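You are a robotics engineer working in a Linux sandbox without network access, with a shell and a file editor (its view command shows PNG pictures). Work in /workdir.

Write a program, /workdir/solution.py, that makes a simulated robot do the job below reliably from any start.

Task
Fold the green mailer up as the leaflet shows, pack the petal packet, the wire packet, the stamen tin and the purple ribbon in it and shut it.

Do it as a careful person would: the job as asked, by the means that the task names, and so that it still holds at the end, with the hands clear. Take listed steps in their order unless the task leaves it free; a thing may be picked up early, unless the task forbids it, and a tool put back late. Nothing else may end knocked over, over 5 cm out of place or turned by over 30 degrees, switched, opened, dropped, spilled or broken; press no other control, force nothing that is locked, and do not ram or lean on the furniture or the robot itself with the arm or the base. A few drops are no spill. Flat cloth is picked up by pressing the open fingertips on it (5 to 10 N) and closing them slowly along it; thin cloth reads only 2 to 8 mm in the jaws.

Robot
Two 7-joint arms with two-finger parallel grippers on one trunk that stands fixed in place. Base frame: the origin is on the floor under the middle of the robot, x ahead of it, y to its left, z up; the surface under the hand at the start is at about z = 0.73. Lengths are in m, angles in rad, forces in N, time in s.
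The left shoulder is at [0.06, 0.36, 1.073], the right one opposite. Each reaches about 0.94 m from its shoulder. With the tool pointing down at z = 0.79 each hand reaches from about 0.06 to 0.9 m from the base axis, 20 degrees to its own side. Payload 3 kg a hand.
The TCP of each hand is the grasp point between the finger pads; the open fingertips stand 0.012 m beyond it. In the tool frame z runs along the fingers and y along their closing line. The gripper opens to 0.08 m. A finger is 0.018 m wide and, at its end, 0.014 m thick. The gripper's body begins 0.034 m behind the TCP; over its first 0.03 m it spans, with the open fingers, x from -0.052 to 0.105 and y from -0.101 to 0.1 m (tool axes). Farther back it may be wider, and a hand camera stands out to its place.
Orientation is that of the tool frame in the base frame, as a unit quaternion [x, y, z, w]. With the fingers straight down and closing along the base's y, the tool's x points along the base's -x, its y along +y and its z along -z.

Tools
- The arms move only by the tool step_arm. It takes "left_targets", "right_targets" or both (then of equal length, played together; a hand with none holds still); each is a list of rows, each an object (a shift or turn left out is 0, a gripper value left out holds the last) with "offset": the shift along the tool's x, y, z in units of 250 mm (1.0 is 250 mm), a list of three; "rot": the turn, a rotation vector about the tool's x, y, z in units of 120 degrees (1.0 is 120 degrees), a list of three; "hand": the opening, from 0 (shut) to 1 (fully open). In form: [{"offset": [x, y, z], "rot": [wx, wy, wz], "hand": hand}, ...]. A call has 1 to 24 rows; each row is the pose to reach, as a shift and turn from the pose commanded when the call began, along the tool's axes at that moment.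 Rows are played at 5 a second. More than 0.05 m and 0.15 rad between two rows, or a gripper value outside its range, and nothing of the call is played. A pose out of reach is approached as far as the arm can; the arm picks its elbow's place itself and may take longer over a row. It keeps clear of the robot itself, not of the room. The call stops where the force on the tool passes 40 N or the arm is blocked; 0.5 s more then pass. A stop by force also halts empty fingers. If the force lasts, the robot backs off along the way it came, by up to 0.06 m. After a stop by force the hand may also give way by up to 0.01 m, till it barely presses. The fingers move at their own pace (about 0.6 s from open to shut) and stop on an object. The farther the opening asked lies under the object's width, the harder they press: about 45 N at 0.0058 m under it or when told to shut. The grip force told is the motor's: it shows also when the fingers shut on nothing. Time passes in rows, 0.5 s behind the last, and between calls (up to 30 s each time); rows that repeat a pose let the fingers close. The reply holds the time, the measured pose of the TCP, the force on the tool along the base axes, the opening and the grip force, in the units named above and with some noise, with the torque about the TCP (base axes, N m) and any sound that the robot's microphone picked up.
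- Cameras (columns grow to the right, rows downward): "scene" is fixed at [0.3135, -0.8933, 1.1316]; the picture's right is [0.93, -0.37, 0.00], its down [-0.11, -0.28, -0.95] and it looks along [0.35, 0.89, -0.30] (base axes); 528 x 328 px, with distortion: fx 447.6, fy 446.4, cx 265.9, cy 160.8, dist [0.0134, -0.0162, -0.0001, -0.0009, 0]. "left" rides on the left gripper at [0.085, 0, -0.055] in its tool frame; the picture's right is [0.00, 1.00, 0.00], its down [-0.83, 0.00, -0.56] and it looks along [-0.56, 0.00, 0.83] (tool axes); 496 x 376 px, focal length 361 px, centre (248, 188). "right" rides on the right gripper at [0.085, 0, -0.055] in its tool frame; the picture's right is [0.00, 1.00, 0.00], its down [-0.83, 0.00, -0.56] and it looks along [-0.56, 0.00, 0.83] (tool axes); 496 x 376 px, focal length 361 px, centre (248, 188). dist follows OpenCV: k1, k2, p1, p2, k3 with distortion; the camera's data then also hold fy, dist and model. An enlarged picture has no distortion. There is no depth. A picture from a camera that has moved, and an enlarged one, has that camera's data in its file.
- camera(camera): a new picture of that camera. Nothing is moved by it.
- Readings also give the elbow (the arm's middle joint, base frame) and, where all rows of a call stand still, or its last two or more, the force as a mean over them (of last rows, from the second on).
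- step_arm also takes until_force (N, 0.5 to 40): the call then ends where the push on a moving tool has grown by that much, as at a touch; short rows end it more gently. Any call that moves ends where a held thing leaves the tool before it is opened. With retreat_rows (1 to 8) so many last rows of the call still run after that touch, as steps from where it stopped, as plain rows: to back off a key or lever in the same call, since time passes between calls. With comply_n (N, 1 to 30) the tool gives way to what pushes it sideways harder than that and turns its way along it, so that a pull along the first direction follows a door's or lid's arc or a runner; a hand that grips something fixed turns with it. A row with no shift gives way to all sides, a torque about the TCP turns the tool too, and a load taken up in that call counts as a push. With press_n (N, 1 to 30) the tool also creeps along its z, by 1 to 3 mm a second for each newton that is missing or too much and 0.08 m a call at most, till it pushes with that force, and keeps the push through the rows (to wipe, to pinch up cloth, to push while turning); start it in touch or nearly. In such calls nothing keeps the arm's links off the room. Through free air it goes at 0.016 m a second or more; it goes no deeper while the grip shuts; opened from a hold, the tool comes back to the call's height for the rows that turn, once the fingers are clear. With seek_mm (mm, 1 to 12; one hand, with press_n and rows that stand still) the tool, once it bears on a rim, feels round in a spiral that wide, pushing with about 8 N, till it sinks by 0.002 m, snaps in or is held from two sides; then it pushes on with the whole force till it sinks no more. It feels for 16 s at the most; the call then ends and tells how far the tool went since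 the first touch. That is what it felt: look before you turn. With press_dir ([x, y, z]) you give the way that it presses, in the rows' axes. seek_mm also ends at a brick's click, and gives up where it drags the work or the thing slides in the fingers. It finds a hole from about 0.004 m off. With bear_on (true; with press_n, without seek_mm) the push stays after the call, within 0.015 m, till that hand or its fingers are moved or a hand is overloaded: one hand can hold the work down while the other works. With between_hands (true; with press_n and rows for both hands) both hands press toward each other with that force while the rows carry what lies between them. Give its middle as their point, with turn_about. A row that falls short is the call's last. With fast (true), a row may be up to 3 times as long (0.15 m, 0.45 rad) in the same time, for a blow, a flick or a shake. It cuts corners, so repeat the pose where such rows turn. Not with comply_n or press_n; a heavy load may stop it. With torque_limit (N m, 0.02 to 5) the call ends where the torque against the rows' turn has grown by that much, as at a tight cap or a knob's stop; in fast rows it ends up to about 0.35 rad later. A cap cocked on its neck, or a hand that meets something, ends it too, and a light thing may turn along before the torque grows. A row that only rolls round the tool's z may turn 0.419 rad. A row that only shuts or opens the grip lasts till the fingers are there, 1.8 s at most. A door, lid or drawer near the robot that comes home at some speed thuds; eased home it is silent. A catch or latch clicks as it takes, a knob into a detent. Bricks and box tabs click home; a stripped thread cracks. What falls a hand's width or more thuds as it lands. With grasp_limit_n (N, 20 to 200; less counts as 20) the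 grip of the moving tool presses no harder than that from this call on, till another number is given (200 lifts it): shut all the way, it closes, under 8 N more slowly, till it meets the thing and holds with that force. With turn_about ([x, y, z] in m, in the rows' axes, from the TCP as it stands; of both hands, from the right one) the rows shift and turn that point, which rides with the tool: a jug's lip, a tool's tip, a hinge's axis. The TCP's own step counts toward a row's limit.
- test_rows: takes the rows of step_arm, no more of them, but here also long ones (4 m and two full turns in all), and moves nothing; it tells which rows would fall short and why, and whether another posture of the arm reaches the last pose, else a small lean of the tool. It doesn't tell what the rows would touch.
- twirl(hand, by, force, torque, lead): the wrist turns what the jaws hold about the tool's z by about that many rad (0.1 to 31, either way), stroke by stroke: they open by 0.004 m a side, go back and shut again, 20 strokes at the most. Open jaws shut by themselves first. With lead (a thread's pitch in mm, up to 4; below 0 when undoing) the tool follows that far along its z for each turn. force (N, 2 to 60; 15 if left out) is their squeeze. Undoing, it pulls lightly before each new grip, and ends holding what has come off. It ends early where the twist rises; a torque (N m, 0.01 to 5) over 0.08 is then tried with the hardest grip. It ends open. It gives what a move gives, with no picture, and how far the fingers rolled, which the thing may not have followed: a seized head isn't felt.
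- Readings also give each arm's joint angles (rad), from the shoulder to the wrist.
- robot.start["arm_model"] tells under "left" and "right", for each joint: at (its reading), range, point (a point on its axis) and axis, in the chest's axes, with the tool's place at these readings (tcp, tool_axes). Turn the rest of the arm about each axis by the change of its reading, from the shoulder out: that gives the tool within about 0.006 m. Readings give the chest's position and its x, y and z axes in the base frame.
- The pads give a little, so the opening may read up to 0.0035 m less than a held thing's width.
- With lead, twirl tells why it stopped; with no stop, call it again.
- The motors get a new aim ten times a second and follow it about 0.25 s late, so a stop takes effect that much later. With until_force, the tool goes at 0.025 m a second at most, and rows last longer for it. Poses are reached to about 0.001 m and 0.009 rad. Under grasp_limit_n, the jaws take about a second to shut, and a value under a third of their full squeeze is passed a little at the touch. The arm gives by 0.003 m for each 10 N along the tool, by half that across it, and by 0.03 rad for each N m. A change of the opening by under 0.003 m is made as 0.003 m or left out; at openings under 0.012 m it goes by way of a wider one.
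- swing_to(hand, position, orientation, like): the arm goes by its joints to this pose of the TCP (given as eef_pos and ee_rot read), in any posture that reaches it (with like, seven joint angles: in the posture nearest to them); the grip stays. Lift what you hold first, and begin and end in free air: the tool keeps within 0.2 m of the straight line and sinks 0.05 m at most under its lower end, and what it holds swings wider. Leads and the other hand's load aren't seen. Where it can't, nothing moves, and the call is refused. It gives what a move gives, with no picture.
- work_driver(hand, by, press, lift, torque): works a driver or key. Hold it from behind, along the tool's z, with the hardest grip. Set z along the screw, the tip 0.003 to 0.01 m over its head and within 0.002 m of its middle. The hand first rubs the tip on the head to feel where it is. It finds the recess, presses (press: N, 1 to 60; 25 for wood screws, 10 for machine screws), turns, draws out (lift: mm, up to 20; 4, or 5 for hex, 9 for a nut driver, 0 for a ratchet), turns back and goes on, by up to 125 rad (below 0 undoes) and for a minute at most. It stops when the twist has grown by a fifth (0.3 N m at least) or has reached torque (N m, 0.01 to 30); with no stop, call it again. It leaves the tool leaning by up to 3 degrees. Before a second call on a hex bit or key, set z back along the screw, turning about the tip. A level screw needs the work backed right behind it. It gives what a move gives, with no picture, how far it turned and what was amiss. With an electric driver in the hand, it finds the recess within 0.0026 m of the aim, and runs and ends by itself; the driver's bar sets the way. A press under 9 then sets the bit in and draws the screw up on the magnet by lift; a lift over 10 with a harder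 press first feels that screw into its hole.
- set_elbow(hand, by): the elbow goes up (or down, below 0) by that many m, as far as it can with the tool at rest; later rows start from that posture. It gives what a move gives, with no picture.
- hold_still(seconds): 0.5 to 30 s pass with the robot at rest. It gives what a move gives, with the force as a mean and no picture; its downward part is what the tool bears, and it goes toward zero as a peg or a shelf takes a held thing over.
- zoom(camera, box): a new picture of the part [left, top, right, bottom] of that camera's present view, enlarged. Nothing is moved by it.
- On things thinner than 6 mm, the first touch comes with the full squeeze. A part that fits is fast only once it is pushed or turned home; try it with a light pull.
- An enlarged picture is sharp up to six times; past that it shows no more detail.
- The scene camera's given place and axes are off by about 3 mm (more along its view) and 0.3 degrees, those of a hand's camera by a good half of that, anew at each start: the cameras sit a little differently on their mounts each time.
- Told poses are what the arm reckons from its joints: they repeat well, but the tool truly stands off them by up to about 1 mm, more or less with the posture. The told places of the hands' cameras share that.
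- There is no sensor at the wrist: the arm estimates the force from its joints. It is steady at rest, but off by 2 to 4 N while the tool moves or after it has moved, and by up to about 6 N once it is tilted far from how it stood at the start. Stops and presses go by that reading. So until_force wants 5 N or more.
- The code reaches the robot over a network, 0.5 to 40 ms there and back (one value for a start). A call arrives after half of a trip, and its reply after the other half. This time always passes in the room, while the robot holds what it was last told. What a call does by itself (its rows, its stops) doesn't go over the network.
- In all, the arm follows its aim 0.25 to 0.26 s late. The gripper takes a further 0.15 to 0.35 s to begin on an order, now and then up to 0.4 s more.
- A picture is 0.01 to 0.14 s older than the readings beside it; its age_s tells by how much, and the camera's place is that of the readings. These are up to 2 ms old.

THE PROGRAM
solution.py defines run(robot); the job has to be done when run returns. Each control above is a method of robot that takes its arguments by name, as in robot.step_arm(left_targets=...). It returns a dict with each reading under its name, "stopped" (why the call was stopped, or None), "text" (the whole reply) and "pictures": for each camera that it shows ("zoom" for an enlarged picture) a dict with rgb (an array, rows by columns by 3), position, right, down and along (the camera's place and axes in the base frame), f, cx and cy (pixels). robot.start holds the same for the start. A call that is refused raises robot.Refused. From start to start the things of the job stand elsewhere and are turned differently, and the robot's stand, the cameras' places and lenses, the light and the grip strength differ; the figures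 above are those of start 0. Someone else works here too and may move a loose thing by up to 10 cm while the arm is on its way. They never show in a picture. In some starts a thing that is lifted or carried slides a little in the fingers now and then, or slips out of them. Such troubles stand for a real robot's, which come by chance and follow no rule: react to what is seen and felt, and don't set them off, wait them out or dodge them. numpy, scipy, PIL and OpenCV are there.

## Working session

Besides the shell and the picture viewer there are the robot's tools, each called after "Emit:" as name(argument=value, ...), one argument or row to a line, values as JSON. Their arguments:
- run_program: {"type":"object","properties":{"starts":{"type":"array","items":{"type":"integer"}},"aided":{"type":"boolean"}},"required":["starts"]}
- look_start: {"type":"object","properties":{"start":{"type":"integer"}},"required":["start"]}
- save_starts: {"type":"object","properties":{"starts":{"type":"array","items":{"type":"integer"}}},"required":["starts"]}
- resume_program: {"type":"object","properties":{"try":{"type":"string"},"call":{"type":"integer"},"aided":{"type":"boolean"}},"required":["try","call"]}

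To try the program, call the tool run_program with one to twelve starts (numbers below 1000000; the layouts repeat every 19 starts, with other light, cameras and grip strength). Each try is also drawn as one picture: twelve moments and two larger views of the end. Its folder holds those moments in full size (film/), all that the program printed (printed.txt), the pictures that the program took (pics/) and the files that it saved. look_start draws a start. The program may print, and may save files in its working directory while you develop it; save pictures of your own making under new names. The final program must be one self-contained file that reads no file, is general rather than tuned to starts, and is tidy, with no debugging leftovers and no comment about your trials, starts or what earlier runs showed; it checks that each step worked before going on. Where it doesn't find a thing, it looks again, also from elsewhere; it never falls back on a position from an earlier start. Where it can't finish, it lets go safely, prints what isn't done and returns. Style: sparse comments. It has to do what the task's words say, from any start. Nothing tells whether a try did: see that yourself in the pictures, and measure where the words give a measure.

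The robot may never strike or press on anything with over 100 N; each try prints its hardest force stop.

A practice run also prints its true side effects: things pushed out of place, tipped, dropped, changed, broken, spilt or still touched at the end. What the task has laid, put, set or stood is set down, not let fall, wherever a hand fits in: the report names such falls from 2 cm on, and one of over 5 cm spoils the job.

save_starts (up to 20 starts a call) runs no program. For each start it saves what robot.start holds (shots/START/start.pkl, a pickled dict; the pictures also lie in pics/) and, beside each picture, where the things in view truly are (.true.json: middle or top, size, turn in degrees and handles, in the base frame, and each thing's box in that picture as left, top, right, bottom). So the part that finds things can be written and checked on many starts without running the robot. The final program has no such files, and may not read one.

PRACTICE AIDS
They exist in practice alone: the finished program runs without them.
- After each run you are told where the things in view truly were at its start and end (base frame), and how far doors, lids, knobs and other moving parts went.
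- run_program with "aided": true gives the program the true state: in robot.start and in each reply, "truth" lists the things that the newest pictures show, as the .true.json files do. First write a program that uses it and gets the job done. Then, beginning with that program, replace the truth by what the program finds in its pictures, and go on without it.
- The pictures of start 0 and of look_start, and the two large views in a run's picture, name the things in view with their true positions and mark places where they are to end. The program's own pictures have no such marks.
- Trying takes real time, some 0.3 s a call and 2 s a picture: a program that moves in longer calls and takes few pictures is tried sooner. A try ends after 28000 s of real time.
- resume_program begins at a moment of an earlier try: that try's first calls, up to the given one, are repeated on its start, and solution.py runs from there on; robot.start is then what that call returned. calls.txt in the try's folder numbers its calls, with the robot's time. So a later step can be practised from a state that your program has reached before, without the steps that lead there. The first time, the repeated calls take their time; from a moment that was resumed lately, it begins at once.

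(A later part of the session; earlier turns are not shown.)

```bash
cd /workdir; cat dev/job.py
```

```text
class Hands:
    """The hands in the mailer's frame. Strokes are written for the right one working and the left one holding;
    side mirrors them."""

    def __init__(self, robot):
        self.arms = Arms(robot)
        self.box = Mailer((500, -100, TABLE), 0)
        self.mounts = {hand: np.zeros(6) for hand in HANDS}
        self.side = 'right'
        self.hold = None

    def hand(self, role):
        return self.side if role == 'work' else HANDS[self.side == 'left']

    def flip(self):
        return MIRROR if self.side == 'left' else np.eye(3)

    def to_base(self, pose):
        F, A = self.flip(), self.box.axes
        return Pose(self.box.origin + A @ F @ pose.p, A @ F @ pose.R @ F, pose.gap)

    def to_box(self, pose):
        F, A = self.flip(), self.box.axes
        return Pose(F @ A.T @ (pose.p - self.box.origin), F @ A.T @ pose.R @ F, pose.gap)

    def where(self, role):
        return self.to_box(self.arms.pose(self.hand(role)))

    def aim(self, role):
        return self.to_box(self.arms.aim[self.hand(role)])

    def force(self, role):
        return self.flip() @ self.box.axes.T @ self.arms.force(self.hand(role))

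    def go(self, step=45., work=None, hold=None, **options):
        self.arms.move({self.hand(role): [self.to_base(p) for p in way]
                        for role, way in (('work', work), ('hold', hold)) if way}, step, **options)

    def over(self, role, pose, height):
        """A way to a pose that crosses at no less than a height."""
        now = self.aim(role)
        return [shifted(now, 0, 0, max(0, height - now.p[2])), shifted(pose, 0, 0, max(0, height - pose.p[2])), pose]

    def around(self, role, pose, height=100):
        """A way to a pose on which the hand turns well in front of the raised lid."""
        way = self.over(role, pose, height)
        return way[:1] + [shifted(p, min(0, -72 - p.p[0]), 0, 0) for p in way[:2]] + way[1:]

    def downward(self, role):
        """The way to aim so that a pressing arm pushes straight down: it spreads away from its shoulder."""
        hand = self.hand(role)
        inward = (SHOULDERS[hand] - self.arms.aim[hand].p) * (1, 1, 0)
        return self.flip() @ self.box.axes.T @ (.38 * inward / np.linalg.norm(inward) - UP)

    def press(self, role, force, reach=20, way=None, **options):
        """Lowers a hand by small steps until it meets this much more force."""
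        before, way, gone = self.force(role)[2], self.downward(role) if way is None else way, 0.
        while gone < reach:
            missing = force + before - self.force(role)[2]
            if missing < .15 * force:
                return
            step = max(1.5, missing / 2.8)
            self.go(2., **{role: [shifted(self.aim(role), *(step * way))]}, **options)
            gone += step
        raise Setback('the %s hand met nothing' % self.hand(role))

    def pin(self, role, pose, force=20):
        self.go(**{role: self.over(role, pose, 120)})
        self.go(25., **{role: [shifted(at_height(pose, CARD + z), *(-3 * (self.downward(role) + UP))) for z in (12, 4)]})
        self.press(role, force)

    def let_up(self, role):
        self.go(**{role: [shifted(self.aim(role), *(-8 * self.downward(role))), shifted(self.aim(role), 0, 0, 25)]})

    def view(self, hand):
        picture = self.arms.call('camera', camera=hand)['pictures'][hand]
        return View(picture, self.mounts[hand], [self.arms.pose(h) for h in HANDS])

    def watching(self, hand, aside=0):
        """The pose from which a hand sees the whole mailer from its own side."""
        s, (x, y, _) = 1 if hand == 'left' else -1, self.box.origin
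        x = np.clip(x + 40 * cs(self.box.folds['back'])[0], 440, 620) + aside
        return place((x, y + 340 * s, TABLE + 330 + abs(aside) / 2), attitude(-90 * s, 0, 16.5 * s), 80, CAMERA)

    def travel(self, poses):
        """Takes hands up and across to poses high over the table."""
        aim = self.arms.aim
        self.arms.move({h: [shifted(aim[h], 0, 0, max(0, TABLE + 250 - aim[h].p[2])), pose, pose, pose]
                        for h, pose in poses.items()}, exact=False)

    def stand_by(self, hands, aside=0):
        """Takes hands to their watching poses, and unwinds an arm that has twisted itself on the way."""
        arms = self.arms
        self.travel({h: self.watching(h, aside) for h in hands})
        for hand in hands:
            if abs(arms.joints(hand) - POSTURES[hand])[[2, 4]].max() > .45 and arms.pose(hand).p[2] > TABLE + 180:
                arms.swing(hand, self.watching(hand, aside), POSTURES[hand])
            arms.settle(hand)

    def look(self, expected=(), hands=None):
        """Finds the mailer anew with the free hands' cameras; expected holds the folds that should have changed."""
        self.box.folds.update(expected)
        hands, doubtful, views = hands or ([self.side] if self.hold else HANDS), list(expected), []
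        for aside in (0, -70, 90):
            self.stand_by(hands, aside)
            views = views[-len(hands):] + [self.view(hand) for hand in hands]
            box = self.box.refound(views, doubtful)
            if box:
                self.box = box
                return
            doubtful += [name for name in self.box.loose() if name not in doubtful and 'top' not in name]
        raise Setback('the mailer is not to be made out')

    def back_off(self):
        """Frees both hands, the working one first."""
        arms, self.hold = self.arms, None
        for hand in map(self.hand, ('work', 'hold')):
            start = arms.pose(hand)
            if start.p[2] < TABLE + 230:
                loose = shifted(start, 0, 0, 5, gap=min(80, start.gap + 18))
                for way in ([loose] * 4, [drawn_back(loose, 55)]):
                    try:
                        arms.move({hand: way}, 20, exact=False, grasp_limit_n=200)
                    except Setback:
                        arms.wait(1)


class Folder(Hands):
    """The strokes that fold the card."""

    def pinch_up_front(self, first=5, then=11):
        """One finger pins the floor, the other grips the front edge, and the hand rolls back on its heel."""
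        self.side = 'left' if np.linalg.norm((self.box.origin - SHOULDERS['left'])[:2]) < 740 else 'right'
        gap, v = 65, -40

        def before_edge(u, z):
            return at_height(place((u, v, 0), attitude(90, -2.4), gap, (0, gap / 2, 12)), z)

        self.go(work=self.over('work', before_edge(-121, 25), 120) + [before_edge(-121, 4)])
        self.press('work', 5, 10)
        level = tip_corners(self.where('work'), (-1,))[:, 2].min() - CARD
        self.go(1.5, work=[before_edge(-119, level + .6), before_edge(-112.8, level + .6)])
        way, depth, before = self.downward('work'), 6, self.force('work')[2]

        def rolled(angle, squeeze):
            heel = vec(gap - 99.8, v, level) + (depth + np.interp(angle, (-1.1, 7, 29), (0, 1.3, 2.5))) * way
            return place(heel, attitude(90, angle), gap - squeeze, (0, -gap / 2 - 13, 12))

        self.go(1.3, work=[rolled(-1.1, 0)])
        depth += np.clip((22 + before - self.force('work')[2]) / 2.8, 0, 5)
        self.go(1.3, work=[rolled(-1.1, 0)])
        self.go(work=[rolled(-1.1, first)], grasp_limit_n=20)
        self.go(work=[rolled(a, first if a < 11 else then) for a in (3, 7, 11, 15, 20, 25, 29)])
        self.arms.wait(4)
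        last = shifted(rolled(29, then), *(-depth * (way + UP)))
        self.go(work=[shifted(last, *(max(0, depth - z) * (way + UP) + z * UP)) for z in (3, 6, 9, 12, 18)]
                + [shifted(last, -8, 0, 26, gap=80)] * 4
                + [shifted(last, -20, 0, 55, gap=80)])
        self.go(work=[self.aim('work')], grasp_limit_n=200)

    def overfold_front(self):
        self.side = 'right' if self.box.heading > 12 else 'left'
        top = 130 if self.box.folds['back'] < 35 else 150
        R, gap, spot = attitude(90, 1.5, -22), 30, (0, -28, 12)

        def on_edge(angle):
            point, _ = on_panel('front', {'front': angle}, -113, -74, -1.5)
            return at_height(place(point, R, gap, spot), max(point[2] - 12, 2))

        def on_face(angle):
            point, normal = on_panel('front', {'front': angle}, -105, -74, -1.5)
            return against(place(point, R, gap, spot), point, normal)

        start = min(self.box.folds['front'], 82)
        ready = shifted(on_edge(start), -10, 0, 0)
        self.go(work=self.over('work', shifted(ready, 0, 0, 15), 90))
        self.pin('hold', place((15, 58, 70), attitude(0, 10), 80))
        self.go(8., work=[ready])
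        self.go(work=[on_edge(a) for a in np.arange(start, 90, 8)] + [on_face(a) for a in range(90, top + 1, 10)],
                exact=False)
        self.arms.wait(5)
        self.go(work=[on_face(a) for a in np.linspace(top - 15, .4 * top, 6)] + [shifted(on_face(.4 * top), -5, 0, 55)],
                exact=False)
        self.let_up('hold')

    @staticmethod
    def on_front_wall(angle, gap=0., v=67, lean=18):
        """The holding hand's grip on the front wall."""
        point, _ = on_panel('front', {'front': angle}, -90 - lean * .4, v)
        return place(point, attitude(-90, angle - 90, lean), gap, (0, 0, 0))

    def grip_front(self, angle, gap=44, **where):
        grip = self.on_front_wall(angle, gap, **where)
        self.go(hold=self.around('hold', drawn_back(grip, 45)) + [grip])
        self.go(hold=[grip._replace(gap=0)], grasp_limit_n=200)
        self.hold = 'front'
        self.check_hold()

    def check_hold(self):
        if self.hold == 'front' and not 1 < self.where('hold').gap < 5:
            raise Setback('the front wall is not in the jaws')

    def let_go(self, gap=40):
        if self.hold == 'front':
            grip = self.aim('hold')._replace(gap=gap)
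            self.go(hold=[grip])
            self.go(hold=[drawn_back(grip, 55)])
        elif self.hold == 'side':
            self.let_up('hold')
            self.go(hold=[shifted(self.aim('hold'), 0, 60, 40)])
        self.hold = None

    def shift_box(self, origin):
        """Slides the mailer by the front wall and squares it up: sideways first, then forward or back."""
        grip, start, way = self.on_front_wall(85), (self.box.origin.copy(), self.box.heading), []
        for t in .5 - .5 * np.cos(np.linspace(0, np.pi, 20)):
            self.box.origin = start[0] + (origin - start[0]) * (t * t, t * (2 - t), 0)
            self.box.heading = start[1] * (1 - t)
            way.append(self.to_base(shifted(grip, 0, 0, 2 * np.sin(np.pi * t))))
        self.arms.move({self.hand('hold'): way}, 20)

    def crease_back(self, place_for_it):
        """The lid is pinned to the table while the floor is swung over it by the front wall."""
        def swung(angle):
            c, s = cs(angle)
            return shifted(self.on_front_wall(max(82, angle - 6)), 113 * (1 - c), 0, 114 * s)

        self.side = 'right'
        self.grip_front(min(self.box.folds['front'], 85))
        self.shift_box(place_for_it)
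        self.pin('work', place((150, -66, 70), attitude(180, 12, -20)))
        try:
            self.go(hold=[swung(a) for a in range(0, 109, 6)])
            self.arms.wait(8)
            self.go(hold=[swung(a) for a in range(100, 59, -8)])
            self.let_up('work')
            self.stand_by([self.side])
            self.go(hold=[swung(a) for a in (52, 42, 32, 22, 12, 5, 0)] + [self.on_front_wall(65)])
            self.check_hold()
        except Setback:
            self.back_off()
            self.stand_by(HANDS)
            self.pin('hold', place((-10, 165, 70), attitude(-90, 0, 15)), 8)
            raise
        self.let_go()

    def overfold_back(self):
        self.side = 'right'
        v = 10

        def on_face(angle):
            point, normal = on_panel('back', {'back': angle}, 106.5, v, -1.5)
            return against(place(point, attitude(180, max(0, 128 - angle)), 0, (-7, 0, 11)), point, normal)

        u, _, z = on_panel('tuck', self.box.folds, 276, 0)[0]
        u = max(u, 110)
        self.pin('hold', place((0, 178, 70), attitude(-90, 0, 15), 80))
        self.go(work=self.over('work', place((u + 65, v, z + 25), attitude(180)), z + 45))
        self.go(20., work=[place((u + 62, v, z - 75), attitude(180)), place((175, v, 80), attitude(180, 8)),
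                           place((120, v, 52), attitude(180, 25))]
                + [on_face(a) for a in (88, 96, 104, 112, 120, 128, 136, 142, 147, 151, 154)])
        for angle in (157, 160, 163, 166):
            self.arms.wait(1.5)
            if self.force('work')[2] < 24:
                self.go(work=[on_face(angle)])
        self.arms.wait(10)
        self.go(work=[on_face(a) for a in range(158, 87, -7)] + [place((125, v, 52), attitude(180, 28)),
                place((170, v, 80), attitude(180, 8)), place((170, v, 250), attitude(180))])
        self.let_up('hold')

    def fold_back_ear(self):
        def on_ear(angle, lower=0):
            point, normal = on_panel('right back ear', {'back': back, 'right back ear': angle}, 81 - lower,
                                     np.interp(angle, (-40, -10), (-136, -131)), -1.5)
            R = turn(UP, -np.clip(angle, 0, 90)) @ attitude(90, np.interp(angle, (-30, -5), (-8, 0)),
                                                            -np.interp(angle, (53, 88, 150), (38, 23, 28)))
            gap = np.interp(angle, (-30, 0, 35), (0, 34, 80))
            return against(place(point, R, gap, (0, gap / 2 + 13, 10)), point, normal, (1,))

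        back, start = self.box.folds['back'], min(self.box.folds[self.side + ' back ear'], 40) - 16
        self.go(work=self.over('work', drawn_back(on_ear(start), 60), 100) + [on_ear(start)])
        self.go(work=[on_ear(a) for a in np.linspace(start, 125, 17)[1:]]
                + [on_ear(a, lower) for a, lower in ((134, 2), (142, 4), (149, 6), (154, 8))], slips=True, exact=False)
        self.go(work=[on_ear(155, lower) for lower in np.linspace(8, 15, 20)], exact=False)
        self.go(work=[on_ear(140, 12)] + [on_ear(a) for a in (120, 100, 80, 65)] + [shifted(on_ear(65), 0, -20, 65)])

    def fold_front_ear(self):
        def on_ear(angle):
            point, normal = on_panel('right front ear', {'front': 88, 'right front ear': angle}, -78, -134, -1.5)
            return against(place(point, attitude(0), 80, (0, 46.5, 12)), point, normal, (1,))

        self.go(work=self.over('work', on_ear(-25), 90))
        self.go(work=[on_ear(a) for a in range(-10, 147, 12)])
        self.arms.wait(6)
        self.go(work=[on_ear(a) for a in (130, 110, 90, 65)] + [shifted(on_ear(65), 0, -20, 65)])

    def raise_side(self):
        """The box is tipped to get a finger under the side, which is then stood up."""
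        def tipped(pose, angle):
            X, pivot = turn((1, 0, 0), -angle), vec(0, far, 0)
            return Pose(pivot + X @ (pose.p - pivot), X @ pose.R, pose.gap)

        def under_edge(outer, tip=0.):
            point, _ = on_panel('right inner', {'right outer': outer}, -8, -217 + .35 * tip, -1.5)
            return place(tipped(Pose(point, DOWN, 0), tip).p, attitude(0, 0, -30), 0, (0, 13, 0))

        def on_face(outer):
            point, normal = on_panel('right inner', {'right outer': outer}, -8, -204.5, -1.5)
            return against(place(point, attitude(0, 0, -30), 0, (0, 13, 12)), point, normal, (1,))

        far = 97.5 if self.box.folds[self.hand('hold') + ' outer'] > 85 else 220
        grip, tip, start = self.aim('hold'), np.degrees(70 / (217 + far)), self.box.folds[self.side + ' outer']
        below = shifted(under_edge(0, tip) if start < 28 else under_edge(start), 0, 0, -16)
        self.go(work=self.over('work', shifted(below, 0, -25, 0), 100))
        if start < 28:
            self.go(8., hold=[tipped(grip, tip * t) for t in (.2, .4, .6, .8, 1)])
            self.go(10., work=[below, under_edge(0, tip)])
            steps = np.linspace(0, 1, 8)[1:]
            self.go(work=[under_edge(36 * t, tip * (1 - t)) for t in steps],
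                    hold=[tipped(grip, tip * (1 - t)) for t in steps])
        else:
            self.go(10., work=[below, under_edge(start)])
        self.go(work=[under_edge(a) for a in (42, 48, 54) if a > start] + [on_face(a) for a in range(60, 91, 6)])

    def catch_side(self):
        """Stands up a side that was rolled but sprang back, with the second finger over its inner wall."""
        def at_corner(outer, lean, gap=50):
            point, _ = on_panel('right outer', {'right outer': outer}, -8, -152, -1.5)
            return place(point, attitude(0, 0, -lean), gap, (0, -gap / 2, 3))

        start = self.box.folds[self.side + ' outer'] - 10
        self.go(work=self.over('work', drawn_back(at_corner(start, 40), 40), 110) + [at_corner(start, 40)])
        self.go(work=[at_corner(a, 40) for a in np.linspace(start, 90, 8)]
                + [at_corner(90, lean, 40 + lean / 4) for lean in range(35, -1, -5)], slips=True)

    def lock_side(self):
        """The inner wall is rolled over the ears and, between the loose jaws, pressed home with the palm."""
        def rolled(roll):
            top = min(.8 * roll, 75)
            folds = {'right outer': 90, 'right top': top, 'right inner': roll - top}
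            reach = np.interp(roll, (30, 90, 170), (204.5, 189, 200))
            point, normal = on_panel('right inner', folds, -8, -reach, -1.5)
            R = attitude(0, 0, -np.interp(roll, (0, 50, 110), (30, 25, 0)))
            gap = min(56, .75 * roll, 2 * point[1] + 194 if roll > 120 else 56)
            spot = (0, gap / 2 + np.interp(roll, (30, 90), (13, 0)), 12)
            return against(place(point, R, gap, spot), point, normal, (1,))

        self.arms.sounds.clear()
        sprung = self.box.folds[self.side + ' inner'] > 30
        self.catch_side() if sprung else self.raise_side()
        self.go(work=[rolled(a) for a in range(130 if sprung else 10, 151, 10)], slips=True)
        self.seat_tabs()

    def seat_tabs(self):
        """The jaws are rocked shut round the double wall, then twisted to ease the tabs over their slots."""
        def astride(gap, rock=0., twist=0.):
            return place((-8, -98 + gap / 2, 22), attitude(-twist, 0, rock), gap, (0, 0, 4))

        self.go(work=[astride(gap, 4 - gap / 6) for gap in (38, 32, 26, 22, 18)], slips=True)
        for _ in range(6):
            self.go(work=[astride(12.5, rock) for rock in (2, 0, -2, -4, -6, -6, -2)], slips=True)
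            if self.where('work').gap < 14.2:
                break
        for twist in (11, 14, 17, 20, 23):
            if 'click' not in self.arms.sounds:
                self.go(work=[astride(12.5, 0, t) for t in np.linspace(0, twist, 10)], slips=True)
                self.go(work=[astride(12.5, rock, twist) for rock in (-2, -4, 0)] + [astride(12.5)], slips=True)
            self.press('work', 12, slips=True)
            self.go(work=[astride(12.5)], slips=True)
            if 'click' in self.arms.sounds:
                break
        self.go(work=[astride(12.5)._replace(gap=30)] * 2 + [shifted(astride(12.5), 0, 0, 70, gap=30)], slips=True)

    def fold_tuck(self):
        """The holding hand's body stops the lid while the tuck is pushed over it."""
        def on_tuck(lid, tuck):
            point, normal = on_panel('tuck', {'back': 89, 'lid': lid, 'tuck': tuck}, 262, -45, -1.5)
            R = attitude(90, np.interp(tuck, (0, 100), (10, -20)), -28)
            return against(place(point, R, 0, (0, 13, 12)), point, normal)

        self.go(work=self.over('work', on_tuck(-12, 0), 250))
        self.go(15., work=[on_tuck(0, 0), on_tuck(13, 0)])
        self.go(work=[on_tuck(13, a) for a in (10, 20, 30, 40, 50, 60, 70, 80, 88, 95)])
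        self.arms.wait(6)
        self.go(work=[on_tuck(13 * t, 55 + 40 * t) for t in (.8, .6, .4, .2, 0)] + [shifted(on_tuck(0, 55), 0, 0, 45)])

    def fold_wing(self):
        """A level hand sweeps the wing round and squeezes it against the lid."""
        def on_wing(angle):
            point, normal = on_panel('right wing', {'back': 89, 'right wing': angle}, 178, -122, -1.5)
            gap = np.interp(angle, (45, 90), (10, 45))
            if angle > 90:
                gap = 60.5 - point[0] + np.interp(angle, (90, 140), (6, -2))
            spot = (0, -gap / 2 - np.interp(angle, (70, 110), (13, 0)), 12)
            return against(place(point, attitude(-90, 0, -80), gap, spot), point, normal, (-1,))

        ready = shifted(on_wing(0), 18, 0, 0)
        self.go(work=[place((20, -190, 190), ready.R, ready.gap), shifted(ready, 0, -45, 0), ready])
        self.go(work=[on_wing(a) for a in (*range(0, 131, 10), 138, 145, 151, 157)], slips=True)
        self.arms.wait(8)
        self.go(work=[on_wing(a) for a in (140, 125, 110, 95, 85)] + [shifted(on_wing(85), 0, -45, 0)], slips=True)

    def steady_box(self):
        """The holding hand bears on the top of its side wall, clear of the lid's way."""
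        above = place((0, 94.5, 65), attitude(90, 0, 82), 78, (-9, 0, 8))
        self.go(hold=[place((0, 190, 190), above.R, above.gap), shifted(above, 0, 30, 30), above])
        self.hold = 'side'
        self.press('hold', 26, 22, -UP)

    def close_lid(self):
        """The front finger curls the tuck in behind the front wall, the rear one follows on the lid."""
        def on_tuck(lid, tuck):
            point, normal = on_panel('tuck', {'back': 89, 'lid': lid, 'tuck': tuck}, 256, -22, -1.5)
            return against(place(point, attitude(90, min(0, 49 - lid), -18), 48, (0, 24, 12)), point, normal, (1,))

        def on_lid(lid):
            point, normal = on_panel('lid', {'back': 89, 'lid': lid}, 186, -22, -1.5)
            return against(place(point, attitude(90, -18, -18), 80, (0, -40, 12)), point, normal, (-1,))

        lid, tuck = self.box.folds['lid'], self.box.folds['tuck']
        if lid < 66:
            first = on_tuck(lid, tuck)
            self.go(work=[place((30, -200, 240), first.R, 48), shifted(first, 8, 0, 35), shifted(first, 3, 0, 5)])
            angles = [a for a in (*range(5, 41, 5), 44, 48, 52, 56, 59, 62, 65, 68, 71) if a > lid]
            stages = np.array([(lid, tuck), (lid + 15, tuck + 8), (54, 113), (64, 113), (74, 101)])
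            stages = stages if lid < 35 else stages[[0, 3, 4]]
            self.go(work=[first] + [on_tuck(a, np.interp(a, *stages.T)) for a in angles], slips=True)
            self.go(8., work=[on_lid(72)], slips=True)
        else:
            self.go(work=self.over('work', on_lid(lid - 6), 150))
        self.go(work=[on_lid(a) for a in (75, 78, 81, 84, 87, 89, 91, 92)])
        self.arms.wait(8)
        self.go(10., work=[shifted(on_lid(92), 0, 0, 60)])
```

```bash
cd /workdir; cat dev/flow.py; cat dev/aid.py; cat dev/b dev/ev dev/lg
```

```text
class Packer(Hands):
    """The left hand fetches the things and sets them down in the tray."""

    @staticmethod
    def grasp_for(item, seen, attempt):
        """The pose at an item, and that pose from the middle of the item's top with the hand not rolled."""
        top = seen.centre + seen.size[2] / 2 * UP
        reach = (top - SHOULDERS['left'])[:2]
        bearing = np.degrees(np.arctan2(reach[1], reach[0]))
        round_one = seen.size[0] == seen.size[1]
        off = (0, 0, 45, -45)[attempt % 4] if round_one else (seen.yaw - bearing + 100) % 180 - 100
        lean = np.degrees(np.arcsin(np.clip((np.linalg.norm(reach) - 775) / 270, 0, .5)))
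        c, s = cs(off)
        roll = np.clip(lean * s, -6, 6)
        pitch = np.clip((lean - roll * s) / max(c, .3), item.pitch, 24)
        tips, gap = vec(0, 0, -9 - abs(roll) / 8), seen.size[1] + (22 if attempt < 2 else 12)
        R = turn(UP, bearing + off) @ attitude(0, -pitch, roll)
        return place(top + tips, R, gap), place(tips, attitude(0, -pitch), 0)

    @staticmethod
    def berth_for(item, seen, held):
        """The pose for setting an item down: a packet on its inner edge, a round thing between the packets."""
        _, width, height = seen.size
        X, edge = turn((1, 0, 0), -item.roll), vec(0, np.sign(item.roll) * width / 2, -height)
        sunk = max(0, 52 - height - (held.p + held.R @ vec(21, 0, -34))[2])
        offset = vec(.6 * sunk, edge[1], 5 + .5 * sunk) if item.roll else max(15, 11.5 + sunk) * UP
        return Pose(vec(*item.berth, 0) + offset + X @ (held.p - edge), X @ held.R, 0)

    def survey(self):
        """Views of the table beside the mailer, the likeliest places first."""
        for x, y in ((520, 220), (390, 220), (400, 0), (640, 40), (620, 380), (380, 440)):
            self.travel({'left': place((x, y, TABLE + 330), attitude(0), 80, (0, 0, 0))})
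            self.arms.settle('left')
            yield self.view('left')

    def close_in_on(self, item, attempt):
        """Finds an item and brings the hand over it, until two sightings agree."""
        for view in self.survey():
            seen = sight(view, item)
            for _ in range(3):
                if not seen:
                    break
                above = drawn_back(self.grasp_for(item, seen, attempt)[0], 70, 80)
                self.arms.move({'left': [shifted(above, 0, 0, 60), above, above, above]})
                before, seen = seen, sight(self.view('left'), item)
                if seen and np.linalg.norm(seen.centre - before.centre) < 20:
                    return seen
        raise Setback('it is not to be seen')

    def lower(self, pose, slack):
        """Lowers the left hand gently to a pose; a touch within the slack of it is as good."""
        try:
            self.arms.move({'left': [pose]}, 9, until_force=8)
        except Setback:
            if np.linalg.norm(self.arms.pose('left').p - pose.p) > slack:
                raise

    def carries(self, seen):
        return abs(self.arms.pose('left').gap + 1 - seen.size[1]) < 6

    def put_in(self, item, attempt):
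        arms = self.arms
        seen = self.close_in_on(item, attempt)
        grasp, held = self.grasp_for(item, seen, attempt)
        arms.move({'left': [drawn_back(grasp, 25)]})
        self.lower(grasp, 4)
        again = sight(self.view('left'), item)
        if not again or np.linalg.norm(again.centre - seen.centre) > 8:
            raise Setback('it was moved')
        grasp = grasp._replace(gap=0)
        arms.move({'left': [arms.aim['left']._replace(gap=0)]}, grasp_limit_n=30)
        if not self.carries(seen):
            raise Setback('it is not in the jaws')
        berth = self.berth_for(item, seen, held)
        try:
            self.carry(held, berth, seen)
        except Setback:
            if self.carries(seen):
                self.go(hold=self.over('hold', self.to_box(shifted(grasp, 0, 0, 25)), 110))
                self.lower(grasp, 30)
            raise
        loose = self.aim('hold')._replace(gap=seen.size[1] + 6)
        self.go(hold=[loose] * 3)
        self.go(hold=[drawn_back(loose, 20), shifted(drawn_back(loose, 20), -15, 0, 70),
                      place((-50, 0, 200), attitude(0), 80)], grasp_limit_n=200)

    def carry(self, held, berth, seen):
        """Keeps low over the table, and rises only to cross the wall."""
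        start = self.aim('hold')
        self.go(15., hold=[shifted(start, 0, 0, 36)])
        beside = held._replace(p=vec(-30, np.clip(start.p[1], 180, 270), 44 + seen.size[2]))
        if start.p[1] > 180:
            self.go(30., hold=[beside])
        self.look(hands=['right'])
        if not self.carries(seen):
            raise Setback('it slipped out')
        height, now = 86 + seen.size[2], self.aim('hold')
        self.go(25., hold=[now._replace(p=vec(now.p[0], min(now.p[1], 180), height)),
                           held._replace(p=vec(berth.p[0] - 12, berth.p[1], height)), shifted(berth, -6, 0, 45)])
        self.lower(self.to_base(berth), 22)

    def missing(self):
        """Looks down into the tray and names the things that are not in it."""
        self.travel({'left': self.to_base(place((-40, 0, 345), attitude(0, 20), 80, CAMERA))})
        view = self.view('left')

        def inside(outline):
            middle = (view.on_level(outline, TABLE + 20).mean(0) - self.box.origin) @ self.box.axes
            return (abs(middle[:2]) < (52, 84)).all()

        return [name for name, item in ITEMS.items() if not any(map(inside, blobs(view, item)))]


class Job(Folder, Packer):
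    """Each stage names its next step from what is seen, with the folds that the step should leave."""

    def get_bearings(self):
        """Finds the blank, trues up the hand cameras on it, and chooses free places for the work."""
        self.box.search([View(self.arms.call('camera', camera='scene')['pictures']['scene'])], 300, 60)
        self.look()
        x, y, _ = self.box.origin
        views, survey = [self.view(hand) for hand in HANDS], self.survey()
        spied = [next(survey), next(survey)]
        end = ((x - 110, y, TABLE + 260), attitude(0)) if x > 500 else ((x + 190, y, TABLE + 300), attitude(180))
        for poses in ({'right': end}, {'right': ((max(x + 40, 440), y - 200, TABLE + 260), attitude(90)),
                                       'left': ((max(x - 60, 400), y + 200, TABLE + 260), attitude(-50))}):
            self.travel({hand: place(*pose, 80, (0, 0, 0)) for hand, pose in poses.items()})
            views += [self.view(hand) for hand in poses]
        self.box.fit(views + spied, mounts=list(self.mounts.values()))
        self.look()
        R, t = self.box.frames()
        xs = (np.einsum('nij,nj->ni', R[RIM_PANEL], RIM_POINT) + t[RIM_PANEL])[:, 0]
        nearest = min((seen.centre[1] for view in spied for item in ITEMS.values() if (seen := sight(view, item))),
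                      default=0)
        self.tray_place = vec(max(512, xs.min() + 85), np.clip(nearest - 300, -260, -220), TABLE)
        self.crease_place = vec(min(self.tray_place[0], xs.max() - 283), np.clip(y - 10, -250, -200), TABLE)

    def work_through(self, stage):
        tries = Counter()
        while step := stage():
            name, stroke, expected = step
            tries[name] += 1
            if tries[name] > (12 if stroke == self.pinch_up_front else 4):
                raise Setback('could not ' + name)
            try:
                stroke()
                self.check_hold()
                self.look(expected)
            except Setback as setback:
                print('trying to %s: %s' % (name, setback))
                self.back_off()
                self.look(expected)

    def walls(self):
        front, back = self.box.folds['front'], self.box.folds['back']
        if front < 11:
            return 'lift the front wall', self.pinch_up_front, {'front': 14}
        if front < (50 if back < 35 else 72) and back < 65:
            return 'fold the front wall', self.overfold_front, {'front': 78}
        if back < 35:
            return 'crease the back wall', lambda: self.crease_back(self.crease_place), {'back': 52, 'front': 32}
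        if back < 91:
            ears = {side + ' back ear': -40 for side in HANDS}
            return 'fold the back wall', self.overfold_back, {'back': 97, 'front': 67, **ears}

    def take_hold(self):
        self.grip_front(np.clip(self.box.folds['front'] + 15, 60, 88))
        if np.linalg.norm(self.box.origin - self.tray_place) > 12 or abs(self.box.heading) > 4:
            self.shift_box(self.tray_place)
        self.go(hold=[self.on_front_wall(88)])

    def side_wall(self):
        folds, side = self.box.folds, self.side
        if folds[side + ' outer'] > 85 and 'click' in self.arms.sounds:
            return None
        if not self.hold:
            return 'hold the tray', self.take_hold, {'front': 88}
        for ear, stroke in ((side + ' back ear', self.fold_back_ear), (side + ' front ear', self.fold_front_ear)):
            if folds[ear] < 78 and folds[side + ' outer'] < 28:
                return 'fold the ' + ear, stroke, {ear: 88}
        return 'lock the %s side' % side, self.lock_side, {side + ' outer': 89.5}

    def fold_tray(self):
        self.get_bearings()
        self.work_through(self.walls)
        for self.side in ('right', 'left'):
            self.arms.sounds.clear()
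            self.work_through(self.side_wall)
            self.let_go()
            self.look()

    def pack(self):
        self.side, tries, missing = 'right', Counter(), list(ITEMS)
        while missing:
            name = min(missing, key=lambda n: tries[n] // 4)
            if tries[name] >= 8:
                raise Setback('could not pack the ' + ' and the '.join(missing))
            try:
                self.put_in(ITEMS[name], tries[name])
            except Setback as setback:
                print('trying to pack the %s: %s' % (name, setback))
                self.back_off()
                self.look()
            tries[name] += 1
            missing = self.missing()
        self.look()

    def change_hold(self, hold):
        """The right hand takes the front wall for the left one's strokes, or the left hand steadies the box."""
        if self.hold:
            self.let_go(24)
        elif hold == 'front':
            self.side = 'left'
            self.grip_front(89, 24, v=36, lean=41)
        else:
            self.side = 'right'
            self.steady_box()

    def lid(self):
        folds = self.box.folds
        if folds['lid'] < 20 and folds['tuck'] < 30:
            hold, step = 'front', ('fold the tuck flap', self.fold_tuck, {'tuck': 52, 'lid': 3})
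        elif folds['lid'] < 20 and folds['left wing'] < 85:
            hold, step = 'front', ('fold the left wing', self.fold_wing, {'left wing': 94})
        elif folds['lid'] < 20 and folds['right wing'] < 85:
            hold, step = 'side', ('fold the right wing', self.fold_wing, {'right wing': 94})
        elif folds['lid'] < 86:
            hold, step = 'side', ('close the lid', self.close_lid, {'lid': 90, 'tuck': 90})
        elif self.hold:
            return 'let go', self.let_go, {'lid': 90}
        else:
            return None
        return step if self.hold == hold else ('hold the box to ' + step[0], lambda: self.change_hold(hold), {})

    def shut(self):
        self.work_through(self.lid)


def run(robot):
    job = Job(robot)
    stages = {'folding the tray': job.fold_tray, 'packing': job.pack, 'shutting the lid': job.shut}
    for done, stage in enumerate(stages.values()):
        try:
            stage()
        except (Setback, robot.Refused) as setback:
            job.back_off()
            print('Stopped (%s). Not done: %s.' % (setback, ', '.join(list(stages)[done:])))
            return
    print('The mailer is folded, packed and shut.')
import pickle
TRUE={'front':'front wall','back':'back wall','lid':'lid','tuck':'tuck flap'}
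for _s in HANDS:
    for _a,_b in(('front ear','front ear'),('back ear','back ear'),('wing','lid wing'),('outer','outer wall'),('top','wall top'),('inner','inner wall')): TRUE[_s+' '+_a]=_s+' '+_b
PIV={'front':(-56.5,0),'back':(56.5,0),'lid':(114.5,0),'tuck':(224,0)}
for _s,_g in zip(HANDS,(1,-1)):
    for _n,_p in(('front ear',(-86.2,92.5)),('back ear',(86.3,92.5)),('wing',(167.9,84.5)),('outer',(0,96)),('top',(0,154)),('inner',(0,160.5))): PIV[_s+' '+_n]=(_p[0],_p[1]*_g)
T={}; NCALL=[0]
_call=Arms.call
def _aided(self,control,**k):
    r=_call(self,control,**k); NCALL[0]+=1
    if r.get('truth') is not None:
        for t in T.values(): t['live']=False
        for t in r['truth']: T[t['name'].replace('green mailer ','')]=dict(t,live=True)
    return r
Arms.call=_aided
def true_folds(): return {n:T[m]['now'] for n,m in TRUE.items() if m in T}
def chain(n): return n=='floor' or (T.get(TRUE[n],{}).get('live') and chain(PANELS[n].parent))
def true_pose():
    f=true_folds(); a=[(0,0)]; b=[T['green mailer']['centre'][:2]]
    for n,m in TRUE.items():
        if chain(n):
            a.append(on_panel(n,f,*PIV[n])[0][:2]); b.append(T[m]['pivot'][:2])
    a=np.array(a,float); b=np.array(b)*1e3; h=(T['green mailer']['yaw']+180)%180-90
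    if len(a)>2:
        x=(a-a.mean(0))@[1,1j]; y=(b-b.mean(0))@[1,1j]; h1=np.degrees(np.angle((y*x.conj()).sum())); h=float(np.clip(h1,h-.5,h+.5))
    return b.mean(0)-turn(UP,h)[:2,:2]@a.mean(0),h
SEEN={}
def log(o,show=False):
    open('log.txt','a').write(o+'\n')
    if show or VERBOSE: _print(o)
VERBOSE=False
def say(job,tag):
    r=job.arms.reply; o='[%d] %s t=%.0f'%(NCALL[0],tag,r['time_s'])
    for h in HANDS:
        if job.arms.aim[h].p[2]<TABLE+240:
            o+=' %s%s'%(h[0].upper(),(job.box.axes.T@job.arms.force(h)).round().astype(int).tolist())
            e=job.arms.pose(h).p-job.arms.aim[h].p; a=np.degrees(Rotation.from_matrix(job.arms.pose(h).R@job.arms.aim[h].R.T).magnitude())
            if np.linalg.norm(job.arms.force(h))<5 and (np.linalg.norm(e)>1.5 or a>.7): o+='e(%.1f,%.1f,%.1f|%.1f)'%(*e,a)
            if r[h+'_finger_force']>2: o+='w%.1f/%dN'%(r[h+'_gripper_width']*1e3,r[h+'_finger_force'])
    if 'green mailer' in T:
        c,h=true_pose(); d=job.box.axes.T[:2,:2]@(c-job.box.origin[:2])
        o+=' off(%.1f,%.1f,%.1f)%s '%(*d,h-job.box.heading,' tilt%d'%T['green mailer']['tilt'] if T['green mailer']['tilt'] else '')
        o+=' '.join('%s=%.0f'%(''.join(w[0] for w in n.split()) if ' ' in n else n,a) for n,a in true_folds().items() if T[TRUE[n]]['live'] and abs(a-SEEN.get(n,0))>=1.5 and not SEEN.update({n:a}))
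    f=true_folds()
    if tag.strip() in('seat_tabs','press') and f.get(job.side+' inner',0)>30:
        a=np.cumsum([f[job.side+' '+k] for k in('outer','top','inner')]); o+=' TAB %.1f/%.1f/%.1f w%.1f'%(96+cs(a)[0]@(58,6.5,59.5),a[0],a[1]-a[0],job.where('work').gap)
    log(o.replace(', ',','))
def heard(job): pass
STD=('time_s','left_','right_','left joints','right joints','chest ')
_call2=Arms.call
def _odd(self,control,**k):
    r=_call2(self,control,**k)
    if control=='step_arm':
        for h in HANDS:
            q=self.joints(h)
            if abs(q[4])>1.0 and h+'_targets' in k: log('    twisted '+h+str(q.round(1).tolist()))
    if control not in('camera','zoom'):
        for l in r.get('text','').split('\n'):
            if l.strip() and not l.startswith(STD+('stops so far',)): log('    > %d %s'%(NCALL[0],l[:190]))
    return r
Arms.call=_odd
def would(job,tag,**ways):
    t={}
    for role,way in ways.items():
        h=job.hand(role); p,R,_=job.arms.aim[h]
        t[h+'_targets']=[{'offset':(R.T@(r.p-p)/250).tolist(),'rot':(np.degrees(Rotation.from_matrix(R.T@r.R).as_rotvec())/120).tolist(),'hand':float(r.gap/80)} for r in map(job.to_base,way)]
    _print('would',tag,job.arms.robot.test_rows(**t)['text'][:330].replace('\n',' '))
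JOB=[]
_move=Arms.move
def _logged(self,ways,*a,**k):
    import sys
    f=sys._getframe(1); names=[]
    while f and len(names)<2:
        if f.f_code.co_name not in('go','_logged','<lambda>'): names.append(f.f_code.co_name)
        f=f.f_back
    try: _move(self,ways,*a,**k)
    finally:
        if JOB and names[0] not in('stand_by','travel'): say(JOB[0],'  '+names[0])
        elif JOB: log('    q '+' '.join(h[0]+str(self.joints(h).round(1).tolist()).replace(' ','')+'e(%.1f,%.1f,%.1f|%.2f)'%(*(self.pose(h).p-self.aim[h].p),np.degrees(Rotation.from_matrix(self.pose(h).R@self.aim[h].R.T).magnitude())) for h in ways))
Arms.move=_logged
NS=[0]
def dump(job,tag,views,**k):
    NS[0]+=1; c,h=true_pose() if 'green mailer' in T else (None,None)
    pickle.dump(dict(tag=tag,views=[v.raw for v in views],pose=(c,h),folds=true_folds(),live={n:T[m]['live'] for n,m in TRUE.items() if m in T},
        things={n:t for n,t in T.items() if n in ITEMS},**k),open('snap%02d.pkl'%NS[0],'wb'))
def short(n): return ''.join(w[0] for w in n.split()) if ' ' in n else n
_vi=View.__init__
def _lvi(self,picture,mount=None,hands=()):
    _vi(self,picture,mount,hands); self.raw=(picture,self.mount.copy(),[tuple(h) for h in hands])
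View.__init__=_lvi
_ji=Hands.__init__
def _lji(self,robot):
    _ji(self,robot); JOB.append(self)
Hands.__init__=_lji
_ref=Mailer.refound
def _lref(self,views,doubtful):
    b=_ref(self,views,doubtful); dump(JOB[0],'look',views,prior=(self.origin.copy(),self.heading,dict(self.folds)),doubtful=list(doubtful),got=b and (b.origin.copy(),b.heading,dict(b.folds)))
    o='[%d] LOOK %02d '%(NCALL[0],NS[0])
    if b is None: o+='LOST'
    else:
        o+='%d/%d (%.0f,%.0f,%.1f) '%(*b.agreement(views)[::-1],*b.origin[:2],b.heading)+' '.join('%s=%.0f'%(short(n),a) for n,a in b.folds.items() if n in doubtful[:4] or abs(a-self.folds[n])>4)
        if 'green mailer' in T:
            c,h=true_pose(); f=true_folds(); o+=' err(%.1f,%.1f,%.1f) '%(*(b.axes.T[:2,:2]@(b.origin[:2]-c)),b.heading-h)+' '.join('%s:%.0f/%.0f'%(short(n),b.folds[n],a) for n,a in f.items() if T[TRUE[n]]['live'] and abs(a-b.folds[n])>4)
    log(o); return b
Mailer.refound=_lref
_sight=sight
def sight(view,item):
    g=_sight(view,item); n=[k for k in ITEMS if ITEMS[k] is item][0]; dump(JOB[0],n,[view])
    log('[%d] SIGHT %02d %s '%(NCALL[0],NS[0],n)+('None' if g is None else '%s yaw %.0f m%.1f h%d'%(g.centre.round().tolist(),g.yaw,g.misfit,g.size[2])+(' err%s'%(g.centre-vec(*T[n]['centre'])*1e3).round(1).tolist() if n in T else '')))
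    return g
_miss=Packer.missing
def _lmiss(self):
    m=_miss(self); o='[%d] MISSING %s'%(NCALL[0],[short(n) for n in m])
    if 'green mailer' in T:
        c,h=true_pose(); o+=' '.join(' %s%s t%d y%d'%(short(n),(turn(UP,-h)@(vec(*T[n]['centre'])*1e3-vec(*c,730))).round().astype(int).tolist(),T[n]['tilt'],T[n]['yaw']-h) for n in ITEMS if n in T and n not in m)
    log(o); return m
Packer.missing=_lmiss
_print=print
def print(o): log('!! [%d] t=%.0f '%(NCALL[0],JOB[0].arms.reply['time_s'])+o); _print('[%d] '%NCALL[0]+o[:130])
for _n in('walls','side_wall','lid'):
    def _wrap(f):
        def g(self):
            s=f(self); log('== [%d] t=%.0f %s'%(NCALL[0],self.arms.reply['time_s'],s and s[0])); pickle.dump(state(self),open('state%03d.pkl'%NCALL[0],'wb')); return s
        return g
    setattr(Job,_n,_wrap(getattr(Job,_n)))
def state(j): return dict(box=(j.box.origin.tolist(),j.box.heading,{k:float(v) for k,v in j.box.folds.items()}),mounts={h:m.tolist() for h,m in j.mounts.items()},side=j.side,hold=j.hold,places=(j.tray_place.tolist(),j.crease_place.tolist()),aim={h:(a.p.tolist(),a.R.tolist(),float(a.gap)) for h,a in j.arms.aim.items()},sounds=list(j.arms.sounds),n=NCALL[0])
def restore(robot,s):
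    j=Job(robot); j.box=Mailer(*s['box'][:2]); j.box.folds=s['box'][2]; j.mounts={h:vec(*m) for h,m in s['mounts'].items()}; j.side,j.hold=s['side'],s['hold']
    j.tray_place,j.crease_place=map(np.array,s['places']); j.arms.aim={h:Pose(np.array(p),np.array(R),g) for h,(p,R,g) in s['aim'].items()}; j.arms.sounds+=s['sounds']; NCALL[0]=s['n']; return j
_swing=Arms.swing
def _lsw(self,h,*a):
    _swing(self,h,*a); log('    swung '+h+str(self.joints(h).round(1).tolist())+'e(%.1f,%.1f,%.1f|%.2f)'%(*(self.pose(h).p-self.aim[h].p),np.degrees(Rotation.from_matrix(self.pose(h).R@self.aim[h].R.T).magnitude())))
Arms.swing=_lsw

#!/bin/bash
# b            -> dev build (logging only);  b final -> clean build;  b RUN CALL extra.py -> resume build with saved state
cd /workdir; (cat dev/core.py dev/model.py dev/eyes.py; echo; echo; cat dev/job.py dev/flow.py; if [ "$1" != final ]; then cat dev/aid.py; fi
if [ -n "$2" ]; then python3 -c "
import pickle,glob
print('STATE=',repr(pickle.load(open(glob.glob('runs/$1')[0]+'/state%03d.pkl'%$2,'rb'))).replace('np.float64',''))"; cat $3; fi) > solution.py; python3 -m py_compile solution.py
#!/bin/bash
# ev run-glob [pattern]: step summary
for d in /workdir/runs/$1*; do echo "=== $(basename $d)"; grep -E "${2:-^==|^!!|LOOK|MISSING|SIGHT}" $d/log.txt | cut -c1-${3:-150}; done
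#!/bin/bash
# lg run-glob [n] : tail of the log
for d in /workdir/runs/$1*; do echo "=== $(basename $d)"; tail -${2:-40} $d/log.txt | sed 's/ t=[0-9]*//; s/seat_tabs/st/; s/e([^)]*)//g; s/out of reach, approached as far as the arm can/SHORT/' | cut -c1-${3:-150}; done
```

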